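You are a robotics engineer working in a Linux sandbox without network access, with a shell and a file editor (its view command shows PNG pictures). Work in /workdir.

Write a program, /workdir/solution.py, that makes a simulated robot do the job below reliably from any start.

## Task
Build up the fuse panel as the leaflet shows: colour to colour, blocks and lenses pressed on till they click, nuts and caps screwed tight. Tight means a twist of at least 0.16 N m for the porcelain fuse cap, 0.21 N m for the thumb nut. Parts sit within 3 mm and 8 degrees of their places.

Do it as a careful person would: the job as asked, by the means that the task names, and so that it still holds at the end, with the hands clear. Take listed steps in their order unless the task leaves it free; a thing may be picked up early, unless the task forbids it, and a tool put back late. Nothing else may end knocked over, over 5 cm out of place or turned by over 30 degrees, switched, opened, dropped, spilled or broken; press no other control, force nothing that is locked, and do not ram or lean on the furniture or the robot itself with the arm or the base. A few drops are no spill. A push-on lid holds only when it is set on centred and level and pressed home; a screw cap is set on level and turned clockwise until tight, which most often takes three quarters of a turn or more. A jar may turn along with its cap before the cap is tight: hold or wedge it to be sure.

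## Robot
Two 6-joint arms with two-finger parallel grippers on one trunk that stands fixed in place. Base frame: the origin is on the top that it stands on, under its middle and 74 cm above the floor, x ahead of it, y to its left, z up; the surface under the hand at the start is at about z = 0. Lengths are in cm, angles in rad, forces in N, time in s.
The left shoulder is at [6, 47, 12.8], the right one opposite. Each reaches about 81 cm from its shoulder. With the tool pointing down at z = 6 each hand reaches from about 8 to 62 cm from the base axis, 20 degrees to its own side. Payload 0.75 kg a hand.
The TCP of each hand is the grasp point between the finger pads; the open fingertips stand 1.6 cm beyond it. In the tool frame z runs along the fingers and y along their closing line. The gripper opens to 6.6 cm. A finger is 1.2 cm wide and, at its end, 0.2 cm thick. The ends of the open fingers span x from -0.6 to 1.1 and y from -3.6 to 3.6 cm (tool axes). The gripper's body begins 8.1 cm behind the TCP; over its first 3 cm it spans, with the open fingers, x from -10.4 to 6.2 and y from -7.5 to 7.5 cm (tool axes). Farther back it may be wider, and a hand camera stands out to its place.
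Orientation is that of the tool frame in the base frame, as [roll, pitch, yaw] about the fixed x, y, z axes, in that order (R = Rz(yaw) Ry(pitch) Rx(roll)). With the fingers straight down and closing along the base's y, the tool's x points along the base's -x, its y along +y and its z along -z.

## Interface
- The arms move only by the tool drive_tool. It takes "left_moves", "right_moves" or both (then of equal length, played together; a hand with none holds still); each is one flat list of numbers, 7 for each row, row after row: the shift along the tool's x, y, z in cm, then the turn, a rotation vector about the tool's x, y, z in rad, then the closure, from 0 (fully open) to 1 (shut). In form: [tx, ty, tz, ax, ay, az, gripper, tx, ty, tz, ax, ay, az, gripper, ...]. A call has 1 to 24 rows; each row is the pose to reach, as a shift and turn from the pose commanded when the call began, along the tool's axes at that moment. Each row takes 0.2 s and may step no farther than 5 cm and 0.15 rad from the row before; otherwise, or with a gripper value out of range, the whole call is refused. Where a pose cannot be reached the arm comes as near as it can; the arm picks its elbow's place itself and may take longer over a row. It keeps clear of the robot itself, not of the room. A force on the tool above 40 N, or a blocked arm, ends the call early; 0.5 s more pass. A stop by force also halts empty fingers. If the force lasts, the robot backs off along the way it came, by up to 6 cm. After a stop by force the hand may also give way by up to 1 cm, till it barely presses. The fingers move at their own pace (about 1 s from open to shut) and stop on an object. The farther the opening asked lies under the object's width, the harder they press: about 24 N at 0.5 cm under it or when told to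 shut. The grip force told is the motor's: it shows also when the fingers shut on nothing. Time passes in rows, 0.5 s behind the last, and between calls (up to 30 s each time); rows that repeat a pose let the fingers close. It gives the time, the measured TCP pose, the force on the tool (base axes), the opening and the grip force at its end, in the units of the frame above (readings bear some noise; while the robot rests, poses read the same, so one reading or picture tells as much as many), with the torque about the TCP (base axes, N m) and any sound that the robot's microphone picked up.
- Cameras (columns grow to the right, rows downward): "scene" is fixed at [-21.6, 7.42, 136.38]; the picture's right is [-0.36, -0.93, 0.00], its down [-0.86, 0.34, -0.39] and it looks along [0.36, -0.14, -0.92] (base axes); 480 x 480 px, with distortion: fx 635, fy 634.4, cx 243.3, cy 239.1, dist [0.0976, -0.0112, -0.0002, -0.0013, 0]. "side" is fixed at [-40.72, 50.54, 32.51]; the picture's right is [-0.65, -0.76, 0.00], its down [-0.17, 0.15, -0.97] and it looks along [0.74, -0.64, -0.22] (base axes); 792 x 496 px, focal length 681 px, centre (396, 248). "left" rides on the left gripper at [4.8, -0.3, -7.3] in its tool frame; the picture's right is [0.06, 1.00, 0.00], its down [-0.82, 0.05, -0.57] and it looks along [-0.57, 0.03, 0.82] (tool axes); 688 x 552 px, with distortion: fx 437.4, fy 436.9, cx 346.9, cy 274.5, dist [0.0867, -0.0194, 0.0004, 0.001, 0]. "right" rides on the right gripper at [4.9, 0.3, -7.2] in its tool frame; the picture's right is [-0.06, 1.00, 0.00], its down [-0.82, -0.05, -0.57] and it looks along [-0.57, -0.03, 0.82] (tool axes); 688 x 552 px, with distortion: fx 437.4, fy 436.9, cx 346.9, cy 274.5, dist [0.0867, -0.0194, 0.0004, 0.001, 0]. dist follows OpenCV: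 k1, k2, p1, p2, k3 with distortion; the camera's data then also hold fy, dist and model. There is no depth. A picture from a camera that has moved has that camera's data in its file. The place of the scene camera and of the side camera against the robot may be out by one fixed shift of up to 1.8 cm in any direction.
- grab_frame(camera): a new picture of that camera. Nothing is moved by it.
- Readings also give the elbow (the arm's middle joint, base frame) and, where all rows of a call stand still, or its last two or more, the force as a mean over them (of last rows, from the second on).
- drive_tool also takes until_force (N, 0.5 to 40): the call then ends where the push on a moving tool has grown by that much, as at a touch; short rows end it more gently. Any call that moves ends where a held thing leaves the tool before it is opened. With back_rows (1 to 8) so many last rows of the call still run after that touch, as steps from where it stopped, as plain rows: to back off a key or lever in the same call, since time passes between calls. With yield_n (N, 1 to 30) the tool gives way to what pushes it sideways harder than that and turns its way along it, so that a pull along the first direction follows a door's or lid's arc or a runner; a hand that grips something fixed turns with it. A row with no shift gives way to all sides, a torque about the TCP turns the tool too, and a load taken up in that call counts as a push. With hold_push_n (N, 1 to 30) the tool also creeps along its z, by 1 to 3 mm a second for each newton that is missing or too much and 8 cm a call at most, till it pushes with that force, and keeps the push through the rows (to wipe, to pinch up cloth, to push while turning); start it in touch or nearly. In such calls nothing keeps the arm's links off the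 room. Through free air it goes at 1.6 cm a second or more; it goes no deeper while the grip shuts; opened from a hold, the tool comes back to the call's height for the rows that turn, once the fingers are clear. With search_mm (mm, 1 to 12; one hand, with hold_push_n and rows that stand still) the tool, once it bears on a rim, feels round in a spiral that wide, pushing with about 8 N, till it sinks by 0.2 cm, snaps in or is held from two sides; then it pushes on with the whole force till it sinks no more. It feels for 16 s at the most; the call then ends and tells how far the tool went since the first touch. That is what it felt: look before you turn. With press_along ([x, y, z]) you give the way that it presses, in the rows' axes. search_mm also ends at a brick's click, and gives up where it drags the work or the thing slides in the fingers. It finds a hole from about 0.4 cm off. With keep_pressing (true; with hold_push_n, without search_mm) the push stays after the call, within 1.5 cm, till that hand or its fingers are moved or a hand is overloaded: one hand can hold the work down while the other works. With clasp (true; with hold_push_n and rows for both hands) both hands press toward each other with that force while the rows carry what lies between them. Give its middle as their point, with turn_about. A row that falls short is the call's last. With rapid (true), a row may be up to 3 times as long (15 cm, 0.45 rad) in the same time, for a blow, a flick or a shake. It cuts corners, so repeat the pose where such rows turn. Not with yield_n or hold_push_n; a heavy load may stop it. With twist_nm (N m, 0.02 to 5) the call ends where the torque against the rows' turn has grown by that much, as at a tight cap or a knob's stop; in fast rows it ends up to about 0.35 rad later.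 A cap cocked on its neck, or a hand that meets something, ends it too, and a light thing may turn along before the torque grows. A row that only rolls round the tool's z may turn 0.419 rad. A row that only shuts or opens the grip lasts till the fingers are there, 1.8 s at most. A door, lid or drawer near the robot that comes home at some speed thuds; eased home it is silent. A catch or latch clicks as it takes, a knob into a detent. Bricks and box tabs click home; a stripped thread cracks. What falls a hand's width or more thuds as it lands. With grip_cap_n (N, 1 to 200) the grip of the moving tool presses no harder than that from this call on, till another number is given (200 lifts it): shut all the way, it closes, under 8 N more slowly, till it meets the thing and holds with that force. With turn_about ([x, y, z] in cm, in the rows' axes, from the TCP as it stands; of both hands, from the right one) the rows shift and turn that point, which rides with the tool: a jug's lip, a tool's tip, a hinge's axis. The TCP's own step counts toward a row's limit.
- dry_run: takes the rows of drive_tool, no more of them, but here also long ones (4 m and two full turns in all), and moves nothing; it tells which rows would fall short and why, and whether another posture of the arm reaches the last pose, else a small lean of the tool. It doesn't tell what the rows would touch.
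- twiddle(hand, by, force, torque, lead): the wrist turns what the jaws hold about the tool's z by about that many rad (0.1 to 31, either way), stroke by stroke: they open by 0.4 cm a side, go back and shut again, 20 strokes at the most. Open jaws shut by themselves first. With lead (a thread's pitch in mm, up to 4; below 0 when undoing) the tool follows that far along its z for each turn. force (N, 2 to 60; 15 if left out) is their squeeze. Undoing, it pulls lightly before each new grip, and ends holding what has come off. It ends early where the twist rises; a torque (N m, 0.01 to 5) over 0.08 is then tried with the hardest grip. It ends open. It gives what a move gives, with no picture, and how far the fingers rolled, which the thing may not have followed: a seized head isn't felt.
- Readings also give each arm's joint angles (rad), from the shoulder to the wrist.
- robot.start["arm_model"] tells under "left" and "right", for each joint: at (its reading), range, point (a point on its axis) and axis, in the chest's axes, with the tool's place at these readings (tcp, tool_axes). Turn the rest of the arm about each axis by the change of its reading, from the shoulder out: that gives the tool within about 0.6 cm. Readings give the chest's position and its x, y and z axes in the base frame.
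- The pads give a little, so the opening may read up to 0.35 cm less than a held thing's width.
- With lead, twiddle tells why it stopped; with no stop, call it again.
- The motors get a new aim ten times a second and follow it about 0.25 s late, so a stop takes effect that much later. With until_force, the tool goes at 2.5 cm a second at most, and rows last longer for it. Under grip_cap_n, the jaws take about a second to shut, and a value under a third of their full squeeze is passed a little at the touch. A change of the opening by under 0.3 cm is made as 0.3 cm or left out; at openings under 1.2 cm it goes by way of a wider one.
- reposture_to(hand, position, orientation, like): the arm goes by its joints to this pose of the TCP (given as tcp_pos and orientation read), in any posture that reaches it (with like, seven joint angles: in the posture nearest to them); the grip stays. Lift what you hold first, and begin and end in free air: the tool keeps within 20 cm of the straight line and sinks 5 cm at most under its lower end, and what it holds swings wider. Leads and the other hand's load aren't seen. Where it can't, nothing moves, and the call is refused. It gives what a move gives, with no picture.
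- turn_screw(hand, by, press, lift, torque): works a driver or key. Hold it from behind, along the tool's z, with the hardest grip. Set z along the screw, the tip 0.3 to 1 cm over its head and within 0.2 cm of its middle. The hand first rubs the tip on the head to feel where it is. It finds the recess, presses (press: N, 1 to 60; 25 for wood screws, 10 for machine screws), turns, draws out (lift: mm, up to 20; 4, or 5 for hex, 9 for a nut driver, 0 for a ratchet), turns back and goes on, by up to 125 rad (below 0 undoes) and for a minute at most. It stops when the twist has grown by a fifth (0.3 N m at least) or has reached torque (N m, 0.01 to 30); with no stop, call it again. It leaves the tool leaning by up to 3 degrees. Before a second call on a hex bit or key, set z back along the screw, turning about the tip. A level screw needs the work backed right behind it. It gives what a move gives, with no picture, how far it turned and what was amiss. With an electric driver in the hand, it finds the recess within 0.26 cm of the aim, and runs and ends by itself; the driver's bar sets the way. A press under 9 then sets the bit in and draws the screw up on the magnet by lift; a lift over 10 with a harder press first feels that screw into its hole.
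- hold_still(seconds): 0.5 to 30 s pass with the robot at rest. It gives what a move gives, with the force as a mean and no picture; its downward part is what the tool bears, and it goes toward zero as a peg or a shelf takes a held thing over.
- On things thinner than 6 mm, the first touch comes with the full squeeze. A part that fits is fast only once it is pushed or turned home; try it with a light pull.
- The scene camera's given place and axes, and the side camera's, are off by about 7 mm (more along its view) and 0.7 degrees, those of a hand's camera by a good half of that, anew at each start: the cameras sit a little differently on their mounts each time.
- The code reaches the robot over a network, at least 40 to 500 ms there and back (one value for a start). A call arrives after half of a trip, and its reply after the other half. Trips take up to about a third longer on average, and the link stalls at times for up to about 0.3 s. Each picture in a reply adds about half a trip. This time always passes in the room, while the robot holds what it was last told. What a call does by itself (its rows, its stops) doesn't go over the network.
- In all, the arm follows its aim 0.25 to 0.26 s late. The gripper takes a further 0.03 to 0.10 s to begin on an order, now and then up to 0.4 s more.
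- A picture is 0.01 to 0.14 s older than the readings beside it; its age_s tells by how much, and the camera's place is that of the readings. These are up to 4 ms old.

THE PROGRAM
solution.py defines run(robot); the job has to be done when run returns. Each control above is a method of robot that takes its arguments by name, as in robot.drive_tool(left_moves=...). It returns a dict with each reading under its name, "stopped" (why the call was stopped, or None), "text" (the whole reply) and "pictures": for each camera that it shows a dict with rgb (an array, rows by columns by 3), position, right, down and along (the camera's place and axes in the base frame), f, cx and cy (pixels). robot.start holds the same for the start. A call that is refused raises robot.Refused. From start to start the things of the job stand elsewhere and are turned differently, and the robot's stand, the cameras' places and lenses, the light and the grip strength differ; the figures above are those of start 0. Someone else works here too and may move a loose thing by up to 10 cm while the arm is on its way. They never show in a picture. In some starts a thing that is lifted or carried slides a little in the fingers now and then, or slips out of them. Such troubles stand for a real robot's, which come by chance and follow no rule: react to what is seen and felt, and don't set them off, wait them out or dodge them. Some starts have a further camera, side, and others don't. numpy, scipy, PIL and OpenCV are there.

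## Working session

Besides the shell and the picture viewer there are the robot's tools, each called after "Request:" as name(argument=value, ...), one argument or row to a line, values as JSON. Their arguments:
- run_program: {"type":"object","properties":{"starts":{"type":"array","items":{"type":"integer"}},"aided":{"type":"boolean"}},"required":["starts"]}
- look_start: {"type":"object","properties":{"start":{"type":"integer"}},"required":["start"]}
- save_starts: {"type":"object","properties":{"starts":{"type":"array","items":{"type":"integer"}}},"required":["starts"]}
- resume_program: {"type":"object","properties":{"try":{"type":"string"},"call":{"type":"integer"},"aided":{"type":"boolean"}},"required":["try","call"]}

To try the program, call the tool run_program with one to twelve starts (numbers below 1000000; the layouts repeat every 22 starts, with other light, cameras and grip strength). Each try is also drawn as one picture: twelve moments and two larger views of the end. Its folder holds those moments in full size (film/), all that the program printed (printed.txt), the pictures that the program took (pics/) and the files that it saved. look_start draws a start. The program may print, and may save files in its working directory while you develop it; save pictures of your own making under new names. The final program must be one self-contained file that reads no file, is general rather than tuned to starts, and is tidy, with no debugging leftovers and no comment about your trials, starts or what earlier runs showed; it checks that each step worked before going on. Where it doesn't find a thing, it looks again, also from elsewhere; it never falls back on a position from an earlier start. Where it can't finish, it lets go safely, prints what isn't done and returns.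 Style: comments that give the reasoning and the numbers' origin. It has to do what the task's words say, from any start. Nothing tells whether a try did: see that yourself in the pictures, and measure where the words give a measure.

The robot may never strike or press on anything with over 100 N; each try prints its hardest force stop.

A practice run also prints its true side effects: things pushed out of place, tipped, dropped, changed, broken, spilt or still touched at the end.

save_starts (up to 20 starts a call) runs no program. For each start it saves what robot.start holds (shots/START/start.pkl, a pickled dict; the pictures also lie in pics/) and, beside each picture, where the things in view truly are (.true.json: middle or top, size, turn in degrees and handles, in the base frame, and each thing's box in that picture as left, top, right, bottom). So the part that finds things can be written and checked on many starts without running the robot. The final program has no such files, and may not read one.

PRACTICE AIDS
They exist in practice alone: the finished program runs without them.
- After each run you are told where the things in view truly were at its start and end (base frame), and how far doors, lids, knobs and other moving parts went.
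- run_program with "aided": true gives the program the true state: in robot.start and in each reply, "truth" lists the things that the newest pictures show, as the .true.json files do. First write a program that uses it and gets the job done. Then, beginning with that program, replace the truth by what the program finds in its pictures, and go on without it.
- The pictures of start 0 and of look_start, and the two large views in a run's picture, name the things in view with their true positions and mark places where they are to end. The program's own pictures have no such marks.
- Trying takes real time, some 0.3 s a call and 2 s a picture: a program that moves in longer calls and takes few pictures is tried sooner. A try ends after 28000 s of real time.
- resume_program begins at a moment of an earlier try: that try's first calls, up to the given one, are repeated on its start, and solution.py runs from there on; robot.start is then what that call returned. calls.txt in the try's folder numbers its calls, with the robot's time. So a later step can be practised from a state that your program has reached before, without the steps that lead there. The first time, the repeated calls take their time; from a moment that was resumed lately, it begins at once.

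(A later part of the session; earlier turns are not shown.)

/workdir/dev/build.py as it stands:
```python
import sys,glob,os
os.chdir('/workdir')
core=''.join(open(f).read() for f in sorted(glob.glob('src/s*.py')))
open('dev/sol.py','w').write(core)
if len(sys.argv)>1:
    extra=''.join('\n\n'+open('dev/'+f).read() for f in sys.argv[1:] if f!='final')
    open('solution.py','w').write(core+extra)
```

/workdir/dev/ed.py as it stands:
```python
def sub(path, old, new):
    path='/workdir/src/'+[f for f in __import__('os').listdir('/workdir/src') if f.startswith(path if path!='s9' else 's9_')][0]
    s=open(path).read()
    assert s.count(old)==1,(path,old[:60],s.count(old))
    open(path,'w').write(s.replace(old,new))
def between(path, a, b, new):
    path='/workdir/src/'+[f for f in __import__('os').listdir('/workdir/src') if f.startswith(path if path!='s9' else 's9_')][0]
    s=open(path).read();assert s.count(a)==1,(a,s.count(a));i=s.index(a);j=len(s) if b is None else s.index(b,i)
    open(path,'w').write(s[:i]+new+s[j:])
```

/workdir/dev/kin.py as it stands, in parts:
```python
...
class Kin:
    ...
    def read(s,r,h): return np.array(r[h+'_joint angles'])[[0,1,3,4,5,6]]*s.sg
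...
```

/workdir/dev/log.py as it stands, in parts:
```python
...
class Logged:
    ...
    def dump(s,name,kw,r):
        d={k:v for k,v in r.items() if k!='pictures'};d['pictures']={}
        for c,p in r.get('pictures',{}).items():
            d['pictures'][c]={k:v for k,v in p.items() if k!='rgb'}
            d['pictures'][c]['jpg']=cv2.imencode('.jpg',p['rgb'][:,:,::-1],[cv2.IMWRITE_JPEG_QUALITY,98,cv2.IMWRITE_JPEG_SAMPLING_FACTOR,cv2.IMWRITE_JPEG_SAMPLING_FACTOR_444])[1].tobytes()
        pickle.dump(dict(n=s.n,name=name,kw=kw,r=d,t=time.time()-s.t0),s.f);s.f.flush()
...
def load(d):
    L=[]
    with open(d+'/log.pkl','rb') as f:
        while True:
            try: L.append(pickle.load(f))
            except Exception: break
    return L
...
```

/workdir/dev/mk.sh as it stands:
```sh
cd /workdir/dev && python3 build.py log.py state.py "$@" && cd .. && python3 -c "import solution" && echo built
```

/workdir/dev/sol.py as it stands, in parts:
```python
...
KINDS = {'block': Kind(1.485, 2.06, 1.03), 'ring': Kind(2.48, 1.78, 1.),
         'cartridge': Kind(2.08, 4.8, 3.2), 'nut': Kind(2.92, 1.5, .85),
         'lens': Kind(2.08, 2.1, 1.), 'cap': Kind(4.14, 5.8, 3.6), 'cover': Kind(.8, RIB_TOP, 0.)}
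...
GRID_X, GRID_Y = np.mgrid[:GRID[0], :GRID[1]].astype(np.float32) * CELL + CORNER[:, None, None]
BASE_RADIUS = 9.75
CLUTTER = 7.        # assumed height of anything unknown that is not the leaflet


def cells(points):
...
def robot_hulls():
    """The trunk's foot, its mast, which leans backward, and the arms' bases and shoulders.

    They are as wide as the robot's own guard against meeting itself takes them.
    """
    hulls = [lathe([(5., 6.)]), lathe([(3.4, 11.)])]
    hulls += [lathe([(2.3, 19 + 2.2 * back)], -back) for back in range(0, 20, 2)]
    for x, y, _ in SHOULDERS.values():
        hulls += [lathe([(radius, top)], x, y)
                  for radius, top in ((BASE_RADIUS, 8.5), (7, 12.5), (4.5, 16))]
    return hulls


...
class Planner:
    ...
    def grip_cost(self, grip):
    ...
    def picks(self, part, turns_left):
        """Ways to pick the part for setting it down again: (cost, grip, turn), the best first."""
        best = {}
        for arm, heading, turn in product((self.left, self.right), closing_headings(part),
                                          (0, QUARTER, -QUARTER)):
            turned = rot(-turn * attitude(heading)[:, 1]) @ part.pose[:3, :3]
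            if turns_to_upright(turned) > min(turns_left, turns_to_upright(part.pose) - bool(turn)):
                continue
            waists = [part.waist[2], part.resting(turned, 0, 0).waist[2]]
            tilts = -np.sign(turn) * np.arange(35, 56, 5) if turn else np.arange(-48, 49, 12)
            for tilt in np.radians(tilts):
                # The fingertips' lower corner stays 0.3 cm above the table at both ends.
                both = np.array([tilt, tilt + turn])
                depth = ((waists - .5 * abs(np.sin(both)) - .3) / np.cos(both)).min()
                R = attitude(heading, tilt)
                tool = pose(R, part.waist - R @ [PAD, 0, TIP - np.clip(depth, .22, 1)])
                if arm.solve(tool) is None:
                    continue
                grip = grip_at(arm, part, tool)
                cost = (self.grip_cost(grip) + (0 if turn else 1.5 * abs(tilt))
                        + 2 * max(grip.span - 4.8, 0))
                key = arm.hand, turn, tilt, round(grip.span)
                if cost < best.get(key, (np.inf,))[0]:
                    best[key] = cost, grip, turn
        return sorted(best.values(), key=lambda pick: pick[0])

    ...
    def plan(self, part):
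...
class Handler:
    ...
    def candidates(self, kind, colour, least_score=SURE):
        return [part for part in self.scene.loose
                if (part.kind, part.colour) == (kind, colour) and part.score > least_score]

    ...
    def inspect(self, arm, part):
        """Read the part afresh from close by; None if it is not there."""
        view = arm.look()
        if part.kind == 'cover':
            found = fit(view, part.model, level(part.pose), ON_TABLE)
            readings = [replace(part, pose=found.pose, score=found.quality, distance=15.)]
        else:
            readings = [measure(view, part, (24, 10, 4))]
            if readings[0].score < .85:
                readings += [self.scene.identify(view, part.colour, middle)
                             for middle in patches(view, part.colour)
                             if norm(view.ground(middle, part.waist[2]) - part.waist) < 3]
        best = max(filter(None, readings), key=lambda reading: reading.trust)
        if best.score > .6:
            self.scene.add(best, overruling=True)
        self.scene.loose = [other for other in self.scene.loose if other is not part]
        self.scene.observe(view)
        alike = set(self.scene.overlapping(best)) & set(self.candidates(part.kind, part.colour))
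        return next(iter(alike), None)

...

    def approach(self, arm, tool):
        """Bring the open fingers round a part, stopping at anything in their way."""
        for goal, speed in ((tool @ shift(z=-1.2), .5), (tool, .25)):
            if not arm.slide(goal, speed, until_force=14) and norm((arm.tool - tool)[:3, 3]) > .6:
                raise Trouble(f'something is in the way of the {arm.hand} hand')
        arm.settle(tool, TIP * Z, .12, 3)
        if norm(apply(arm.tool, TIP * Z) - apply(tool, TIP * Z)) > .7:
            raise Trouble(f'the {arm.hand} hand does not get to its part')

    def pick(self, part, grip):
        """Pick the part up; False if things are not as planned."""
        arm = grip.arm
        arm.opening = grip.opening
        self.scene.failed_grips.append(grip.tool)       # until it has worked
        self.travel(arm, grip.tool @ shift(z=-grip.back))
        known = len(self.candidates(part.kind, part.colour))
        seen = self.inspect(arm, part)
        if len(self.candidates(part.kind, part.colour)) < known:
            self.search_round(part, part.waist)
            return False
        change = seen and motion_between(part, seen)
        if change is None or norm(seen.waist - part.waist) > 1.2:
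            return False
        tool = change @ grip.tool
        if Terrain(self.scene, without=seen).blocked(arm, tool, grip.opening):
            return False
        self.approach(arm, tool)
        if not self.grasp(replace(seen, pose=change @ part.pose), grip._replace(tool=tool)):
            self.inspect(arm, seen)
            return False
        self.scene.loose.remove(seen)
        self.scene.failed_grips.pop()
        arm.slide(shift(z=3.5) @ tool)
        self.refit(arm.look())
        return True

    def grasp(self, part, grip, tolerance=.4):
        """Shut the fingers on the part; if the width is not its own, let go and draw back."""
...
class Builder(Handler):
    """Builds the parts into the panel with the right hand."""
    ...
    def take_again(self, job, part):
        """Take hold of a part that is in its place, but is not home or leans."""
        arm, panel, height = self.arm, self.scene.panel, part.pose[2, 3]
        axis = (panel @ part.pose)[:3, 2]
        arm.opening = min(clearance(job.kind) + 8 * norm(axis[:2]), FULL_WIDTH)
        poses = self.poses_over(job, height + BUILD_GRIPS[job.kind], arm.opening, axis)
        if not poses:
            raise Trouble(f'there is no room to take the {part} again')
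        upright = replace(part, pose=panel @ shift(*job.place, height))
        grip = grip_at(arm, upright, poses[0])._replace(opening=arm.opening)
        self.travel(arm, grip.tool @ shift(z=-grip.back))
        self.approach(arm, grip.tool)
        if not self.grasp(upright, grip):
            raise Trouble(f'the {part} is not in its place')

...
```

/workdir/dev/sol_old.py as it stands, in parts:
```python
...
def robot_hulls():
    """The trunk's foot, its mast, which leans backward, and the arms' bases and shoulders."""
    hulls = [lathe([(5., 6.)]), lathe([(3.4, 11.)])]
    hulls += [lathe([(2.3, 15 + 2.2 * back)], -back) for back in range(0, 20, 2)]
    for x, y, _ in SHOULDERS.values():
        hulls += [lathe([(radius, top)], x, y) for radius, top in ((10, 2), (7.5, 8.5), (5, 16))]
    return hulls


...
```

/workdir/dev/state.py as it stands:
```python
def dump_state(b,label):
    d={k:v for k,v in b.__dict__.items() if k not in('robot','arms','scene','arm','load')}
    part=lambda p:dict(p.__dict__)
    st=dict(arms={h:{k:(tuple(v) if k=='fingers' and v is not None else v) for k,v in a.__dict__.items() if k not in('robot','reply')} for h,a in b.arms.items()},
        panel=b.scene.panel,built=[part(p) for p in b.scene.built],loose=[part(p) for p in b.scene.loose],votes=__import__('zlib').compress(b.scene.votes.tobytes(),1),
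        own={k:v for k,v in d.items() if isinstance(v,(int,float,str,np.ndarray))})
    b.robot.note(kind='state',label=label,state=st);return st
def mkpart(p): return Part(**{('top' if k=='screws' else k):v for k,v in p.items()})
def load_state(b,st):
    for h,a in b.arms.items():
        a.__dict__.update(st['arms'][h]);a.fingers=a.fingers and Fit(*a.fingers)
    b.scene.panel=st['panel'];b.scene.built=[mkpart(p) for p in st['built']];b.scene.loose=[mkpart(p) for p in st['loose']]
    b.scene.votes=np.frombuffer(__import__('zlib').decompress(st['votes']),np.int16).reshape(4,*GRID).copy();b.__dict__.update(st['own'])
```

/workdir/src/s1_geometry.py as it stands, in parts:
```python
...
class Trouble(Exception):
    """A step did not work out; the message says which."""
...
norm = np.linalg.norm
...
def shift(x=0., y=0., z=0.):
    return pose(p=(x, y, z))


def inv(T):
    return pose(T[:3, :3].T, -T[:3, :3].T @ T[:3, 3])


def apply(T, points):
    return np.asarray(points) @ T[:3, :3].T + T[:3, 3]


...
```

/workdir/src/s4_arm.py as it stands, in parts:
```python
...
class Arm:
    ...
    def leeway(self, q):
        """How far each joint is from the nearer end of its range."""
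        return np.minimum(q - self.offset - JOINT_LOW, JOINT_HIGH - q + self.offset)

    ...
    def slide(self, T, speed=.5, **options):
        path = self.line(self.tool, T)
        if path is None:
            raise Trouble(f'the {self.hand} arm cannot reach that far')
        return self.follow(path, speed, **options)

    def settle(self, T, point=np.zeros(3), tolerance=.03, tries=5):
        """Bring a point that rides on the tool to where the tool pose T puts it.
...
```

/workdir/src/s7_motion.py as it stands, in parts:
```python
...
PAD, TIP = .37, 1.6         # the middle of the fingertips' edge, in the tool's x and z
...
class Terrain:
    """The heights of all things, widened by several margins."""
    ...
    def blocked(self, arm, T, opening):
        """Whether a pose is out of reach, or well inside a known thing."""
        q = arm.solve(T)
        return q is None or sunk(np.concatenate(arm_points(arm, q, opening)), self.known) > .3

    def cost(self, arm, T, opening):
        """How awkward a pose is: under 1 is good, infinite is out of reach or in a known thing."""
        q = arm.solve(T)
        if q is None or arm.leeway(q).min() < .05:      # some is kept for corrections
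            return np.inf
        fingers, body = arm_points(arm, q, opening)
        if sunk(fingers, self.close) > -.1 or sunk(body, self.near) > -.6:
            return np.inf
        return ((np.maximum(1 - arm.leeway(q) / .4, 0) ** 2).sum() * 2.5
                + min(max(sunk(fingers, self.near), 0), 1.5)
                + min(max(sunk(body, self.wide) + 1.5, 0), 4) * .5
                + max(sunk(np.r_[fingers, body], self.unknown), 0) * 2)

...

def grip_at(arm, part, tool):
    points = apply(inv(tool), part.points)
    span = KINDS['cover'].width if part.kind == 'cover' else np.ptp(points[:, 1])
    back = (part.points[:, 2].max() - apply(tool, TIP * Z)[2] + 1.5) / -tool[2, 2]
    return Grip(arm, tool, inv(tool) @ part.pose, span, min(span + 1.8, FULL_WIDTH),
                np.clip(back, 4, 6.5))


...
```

```bash
cd /workdir/dev; cat > z5.py <<'EOF'
from log import load
import glob,sys,collections,numpy as np
for f in sorted(glob.glob('../runs/%s*/log.pkl'%sys.argv[1])):
    d=f.split('/')[2];L=load('../runs/'+d);H=collections.Counter();St=collections.Counter();F=0;job=''
    for e in L:
        r=e['r']
        if e['name']=='note' and e['kw'].get('kind')=='say' and e['kw']['text'].startswith('@@'): job=e['kw']['text'].split('call')[0][3:]
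        if r.get('heard'): H[r['heard'][:60]]+=1
        if r.get('stopped') and 'as much as was asked' not in r['stopped']: St[(job,r['stopped'].split(': ',1)[-1][:45])]+=1
        for h in('left','right'):
            if h+'_force' in r: F=max(F,np.linalg.norm(r[h+'_force']))
    print(d,'maxF %.0f'%F,dict(H));print('    ',dict(St))
EOF
python3 z5.py 017; grep -E "^#####|picked.*False" /tmp/s017.txt
```

```text
017_start45 maxF 29 {'snap': 5}
     {("install ('ring', 'red') ", 'it sank and bears again, or is held from two '): 1, ("install ('nut', 'brass') ", 'the torque grew by the amount asked; the comm'): 2, ("install ('cap', 'white') ", 'the torque grew by the amount asked; the comm'): 3}
017_start46 maxF 24 {'snap': 5}
     {("install ('block', 'blue') ", 'it sank and bears again, or is held from two '): 1, ("install ('nut', 'brass') ", 'the torque grew by the amount asked; the comm'): 2, ("install ('lens', 'orange') ", 'it sank and bears again, or is held from two '): 1, ("install ('cap', 'white') ", 'the torque grew by the amount asked; the comm'): 3}
017_start49 maxF 29 {'snap': 5}
     {("install ('ring', 'red') ", 'it sank and bears again, or is held from two '): 1, ("install ('nut', 'brass') ", 'the torque grew by the amount asked; the comm'): 2, ("install ('cap', 'white') ", 'the torque grew by the amount asked; the comm'): 3}
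017_start50 maxF 29 {'snap': 5}
     {("install ('nut', 'brass') ", 'the torque grew by the amount asked; the comm'): 2, ("install ('nut', 'brass') ", 'it sank and bears again, or is held from two '): 1, ("install ('cap', 'white') ", 'the torque grew by the amount asked; the comm'): 3}
017_start52 maxF 24 {'snap': 5}
     {("install ('nut', 'brass') ", 'the torque grew by the amount asked; the comm'): 2, ("install ('cap', 'white') ", 'the torque grew by the amount asked; the comm'): 3}
017_start54 maxF 25 {'snap': 5}
     {("install ('nut', 'brass') ", 'the torque grew by the amount asked; the comm'): 6, ("install ('cap', 'white') ", 'the torque grew by the amount asked; the comm'): 5}
017_start55 maxF 31 {'snap': 5}
     {("install ('ring', 'red') ", 'it sank and bears again, or is held from two '): 1, ("install ('nut', 'brass') ", 'the torque grew by the amount asked; the comm'): 2, ("install ('cap', 'white') ", 'the torque grew by the amount asked; the comm'): 3}
017_start58 maxF 25 {'snap': 5}
     {("install ('ring', 'blue') ", 'it sank and bears again, or is held from two '): 1, ("install ('nut', 'brass') ", 'the torque grew by the amount asked; the comm'): 2, ("install ('cap', 'white') ", 'the torque grew by the amount asked; the comm'): 3}
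017_start63 maxF 28 {'snap': 5}
     {("install ('ring', 'red') ", 'it sank and bears again, or is held from two '): 1, ("install ('nut', 'brass') ", 'the torque grew by the amount asked; the comm'): 2, ("install ('cap', 'white') ", 'the torque grew by the amount asked; the comm'): 3}
##### 017_start45
##### 017_start46
133  picked blue block False
736  picked orange lens False
##### 017_start49
871  picked white cap False
##### 017_start50
256  picked red ring False
##### 017_start52
100  picked blue block False
187  picked green block False
376  picked red cartridge False
##### 017_start54
165  picked green block False
##### 017_start55
##### 017_start58
331  picked green cartridge False
855  picked white cap False
861  picked white cap False
868  picked white cap False
893  picked white cap False
##### 017_start63
```

```bash
cd /workdir/dev; cat > e53.py <<'EOF'
from ed import *
sub('s7',"""def grip_at(arm, part, tool):
    points = apply(inv(tool), part.points)
    span = KINDS['cover'].width if part.kind == 'cover' else np.ptp(points[:, 1])
""","""def grip_at(arm, part, tool):
    \"\"\"The grip at a tool pose, shifted so that the part lies midway between the fingers.\"\"\"
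    span = KINDS['cover'].width
    if part.kind != 'cover':
        across = apply(inv(tool), part.points)[:, 1]
        span, tool = np.ptp(across), tool @ shift(y=(across.min() + across.max()) / 2)
""")
sub('s7',"""            return np.inf
        return ((np.maximum(1 - arm.leeway(q) / .4, 0) ** 2).sum() * 2.5
""","""            return np.inf
        from_dome = norm(body - [*arm.shoulder[:2], DOME_HEIGHT], axis=1).min() - DOME_RADIUS
        return ((np.maximum(1 - arm.leeway(q) / .4, 0) ** 2).sum() * 2.5
                + np.clip(.8 - from_dome, 0, 1) * 6
""")
sub('s6',"""BASE_RADIUS = 9.75
""","""BASE_RADIUS = 9.75
# The robot's guard against meeting itself keeps each hand out of a dome over its arm's base.
DOME_HEIGHT, DOME_RADIUS = 5.5, 10.6
""")
sub('s6','''    """The trunk's foot, its mast, which leans backward, and the arms' bases and shoulders.

    They are as wide as the robot's own guard against meeting itself takes them.
    """
''','''    """The trunk's foot, its mast, which leans backward, and the arms' bases and shoulders."""
''')
sub('s8',"""        best = max(filter(None, readings), key=lambda reading: reading.trust)
        if best.score > .6:
""","""        best = max(filter(None, readings), key=lambda reading: reading.trust)
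        # A side in shade matches poorly; at the very place of the last reading that bears it out.
        if best is readings[0] and best.score > .48 and norm(best.waist - part.waist) < .35:
            best.score = max(best.score, (best.score + part.score) / 2)
        if best.score > .6:
""")
sub('s8',"""    def approach(self, arm, tool):
        \"\"\"Bring the open fingers round a part, stopping at anything in their way.\"\"\"
        for goal, speed in""","""    def approach(self, grip):
        \"\"\"Bring the open fingers round a part, stopping at anything in their way.\"\"\"
        arm, tool = grip.arm, grip.tool
        # The fingers must be in line with the part before they get down to it.
        aside = abs(apply(inv(tool) @ arm.tool, TIP * Z)[1])
        if aside + .5 > (grip.opening - grip.span) / 2:
            arm.settle(tool @ shift(z=.7 - grip.back), TIP * Z, .1, 3)
        for goal, speed in""")
sub('s8',"""        arm.settle(tool, TIP * Z, .12, 3)
        if norm(apply(arm.tool, TIP * Z) - apply(tool, TIP * Z)) > .7:
            raise Trouble(f'the {arm.hand} hand does not get to its part')
""","""        for _ in range(2):
            arm.settle(tool, TIP * Z, .12, 3)
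            if norm(apply(arm.tool, TIP * Z) - apply(tool, TIP * Z)) < .7:
                return
        raise Trouble(f'the {arm.hand} hand does not get to its part')
""")
sub('s8',"""        tool = change @ grip.tool
        if Terrain(self.scene, without=seen).blocked(arm, tool, grip.opening):
            return False
        self.approach(arm, tool)
        if not self.grasp(replace(seen, pose=change @ part.pose), grip._replace(tool=tool)):
""","""        grip = grip._replace(tool=change @ grip.tool)
        if Terrain(self.scene, without=seen).blocked(arm, grip.tool, grip.opening):
            return False
        self.approach(grip)
        if not self.grasp(replace(seen, pose=change @ part.pose), grip):
""")
sub('s8',"arm.slide(shift(z=3.5) @ tool)","arm.slide(shift(z=3.5) @ grip.tool)")
sub('s9',"self.approach(arm, grip.tool)","self.approach(grip)")
EOF
PYTHONPATH=. python3 e53.py; python3 build.py; grep -n "def grip_at" -A12 ../src/s7_motion.py; awk 'length>100{print FILENAME": "FNR": "$0}' ../src/*; cat data.py | head -30
```

```text
189:def grip_at(arm, part, tool):
190-    """The grip at a tool pose, shifted so that the part lies midway between the fingers."""
191-    span = KINDS['cover'].width
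192-    if part.kind != 'cover':
193-        across = apply(inv(tool), part.points)[:, 1]
194-        span, tool = np.ptp(across), tool @ shift(y=(across.min() + across.max()) / 2)
195-    back = (part.points[:, 2].max() - apply(tool, TIP * Z)[2] + 1.5) / -tool[2, 2]
196-    return Grip(arm, tool, inv(tool) @ part.pose, span, min(span + 1.8, FULL_WIDTH),
197-                np.clip(back, 4, 6.5))
198-
199-
200-def closing_headings(part):
201-    """The tool's headings at which the fingers meet two opposite sides of the part."""
from c1 import *
def session(st,run='005'):
    L,A,V=replay(f'../runs/{run}_start{st}');P=None;truth=None
    for e in L:
        k=e['kw']
        if e['name']=='note' and k.get('kind')=='calibration':
            a=A[k['hand']];a.offset,a.flex,a.mount,a.calibrated=k['offset'],k['flex'],k['mount'],True;P=k['P']
        if e['name']=='note' and k.get('kind')=='truth': truth=k['truth']
    for a in A.values(): a.gain=white_balance([v for v in V if v.arm is a and v.note.get('kind')=='survey'])
    for v in V: v.refresh()
    return A,V,P,truth
def crop(v,c,half=3.2,out=330):
    uv=v.project(np.array(c));r=half*v.f/norm(np.array(c)-v.camera[:3,3]);s=out/(2*r)
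    M=np.array([[s,0,out/2-s*uv[0]],[0,s,out/2-s*uv[1]]]);return cv2.warpAffine(v.rgb[:,:,::-1],M,(out,out),flags=cv2.INTER_CUBIC),M

PAL={'table':(110,150,110),'white':(255,255,255),'brass':(40,170,220),'red':(0,0,255),'green':(0,255,0),'blue':(255,60,0),'orange':(0,110,255),'black':(0,0,0),'glare':(255,0,255),'any':(90,70,70)}
def classimg(v):
    pal=np.zeros((len(COLOURS),3),np.uint8)
    for k,c in PAL.items(): pal[COLOUR_INDEX[k]]=c
    return pal[v.classes]
def overlay(v,model,T,c=None,half=3,out=270,camera=None,**kw):
    im,M=crop(v,T[:3,3] if c is None else c,half,out);l=outline(v,model,inv(v.camera if camera is None else camera)@T,spacing=4,**kw)
    if l:
        for p in l.uv@M[:,:2].T+M[:,2]: cv2.circle(im,tuple(np.round(p*16).astype(int)),14,(255,0,255),-1,cv2.LINE_AA,4)
    return im
```

```bash
cd /workdir/dev; cat > z6.py <<'EOF'
import sys,glob,pickle,types,time
import numpy as np
from log import load
def mod(path):
    m=types.ModuleType('m'+str(len(path)));sys.modules[m.__name__]=m
    exec(''.join(open(f).read() for f in sorted(glob.glob(path+'/s*.py')))+open('state.py').read(),m.__dict__);return m
A,B=mod('../src_017'),mod('../src')
class Fake:
    def __init__(s,L): s.start=L[0]['r']
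n=0
for f in sorted(glob.glob('../runs/01[47]*/log.pkl')):
    d=f.split('/')[2];L=load('../runs/'+d);job=None
    for i,e in enumerate(L):
        if e['name']=='note' and e['kw'].get('kind')=='state' and e['kw']['label']=='job':
            t=L[i+1]['kw']['text'];kind,colour=eval(t.split('job')[1].split('call')[0]);res=[]
            for m in (A,B):
                b=m.Builder(Fake(L));m.load_state(b,e['kw']['state'])
                res.append([(p,m.Planner(b.scene,b.arms,p).plan(p)) for p in b.candidates(kind,colour)])
            for (p,x),(_,y) in zip(*res):
                n+=1
                if (x is None)!=(y is None) or x and (abs(x.cost-y.cost)>.3 or x.grip.span>4.7 and kind!='cover'):
                    s=lambda z:z and '%.1f %s tilt %.0f span %.1f %s'%(z.cost,z.grip.arm.hand,np.degrees(np.arccos(-z.grip.tool[2,2])),z.grip.span,'regrip' if z.target else '')
                    print(d,e['n'],p,np.round(p.waist,1),s(x),'->',s(y),flush=True)
print(n)
EOF
time timeout 560 python3 z6.py
```

```text
017_start46 466 brass nut [ 10.6 -31.2   0.9] 2.1 right tilt 0 span 2.9  -> 4.7 right tilt 12 span 2.9 regrip
017_start46 574 brass nut [ 10.6 -31.2   0.9] 2.1 right tilt 0 span 2.9  -> 4.8 right tilt 12 span 2.9 regrip
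017_start49 753 white cap [38.3 -0.7  2.1] 12.1 right tilt 12 span 5.8 regrip -> 12.1 right tilt 12 span 5.8 regrip
017_start49 753 white cap [33.5  9.4  2.1] 11.4 left tilt 0 span 4.1 regrip -> 9.9 left tilt 0 span 4.1 regrip
017_start49 841 white cap [33.5  9.4  2.1] 10.2 left tilt 12 span 4.1 regrip -> 9.9 left tilt 0 span 4.1 regrip
017_start49 953 white cap [33.5  9.4  2.1] 10.2 left tilt 12 span 4.1 regrip -> 9.9 left tilt 0 span 4.1 regrip
017_start58 750 white cap [7.5 7.2 2.1] 10.9 left tilt 12 span 5.8 regrip -> 10.9 left tilt 12 span 5.8 regrip
017_start58 842 white cap [7.5 7.2 2.1] 10.9 left tilt 12 span 5.8 regrip -> 10.9 left tilt 12 span 5.8 regrip
017_start58 989 white cap [5.3 6.8 2.1] 13.5 left tilt 24 span 5.8 regrip -> 13.5 left tilt 24 span 5.8 regrip
017_start63 457 brass nut [ 16.5 -34.6   0.9] 1.4 right tilt 0 span 2.9  -> 3.0 right tilt 0 span 2.9 
017_start63 647 brass nut [ 16.5 -34.7   0.9] 3.7 right tilt 0 span 2.9  -> 4.5 right tilt 12 span 2.9 regrip
017_start63 857 white cap [10.6 -6.   2.1] 10.6 right tilt 24 span 4.1 regrip -> 11.0 left tilt 0 span 5.8 regrip
017_start63 942 white cap [10.6 -6.   2.1] 10.6 right tilt 24 span 4.1 regrip -> 11.0 left tilt 0 span 5.8 regrip
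017_start63 1027 white cap [10.6 -6.   2.1] 10.7 right tilt 24 span 4.1 regrip -> 11.1 left tilt 0 span 5.8 regrip
340
real	2m38.580s
user	2m38.339s
sys	0m0.293s
```

```bash
cd /workdir/dev; cat > e54.py <<'EOF'
from ed import *
sub('s7',"""                cost = (self.grip_cost(grip) + (0 if turn else 1.5 * abs(tilt))
                        + 2 * max(grip.span - 4.8, 0))
""","""                cost = self.grip_cost(grip) + (0 if turn else 1.5 * abs(tilt))
                cost += 3.5 * max(grip.span - 4.8, 0)       # little room is left beside the fingers
""")
EOF
PYTHONPATH=. python3 e54.py; sed -i 's/IMWRITE_JPEG_QUALITY,98/IMWRITE_JPEG_QUALITY,96/' log.py; sh mk.sh exp8.py; cp -r ../src ../src_018; awk 'length>100{print FILENAME": "FNR": "$0}' ../src/*
```

```text
built
```

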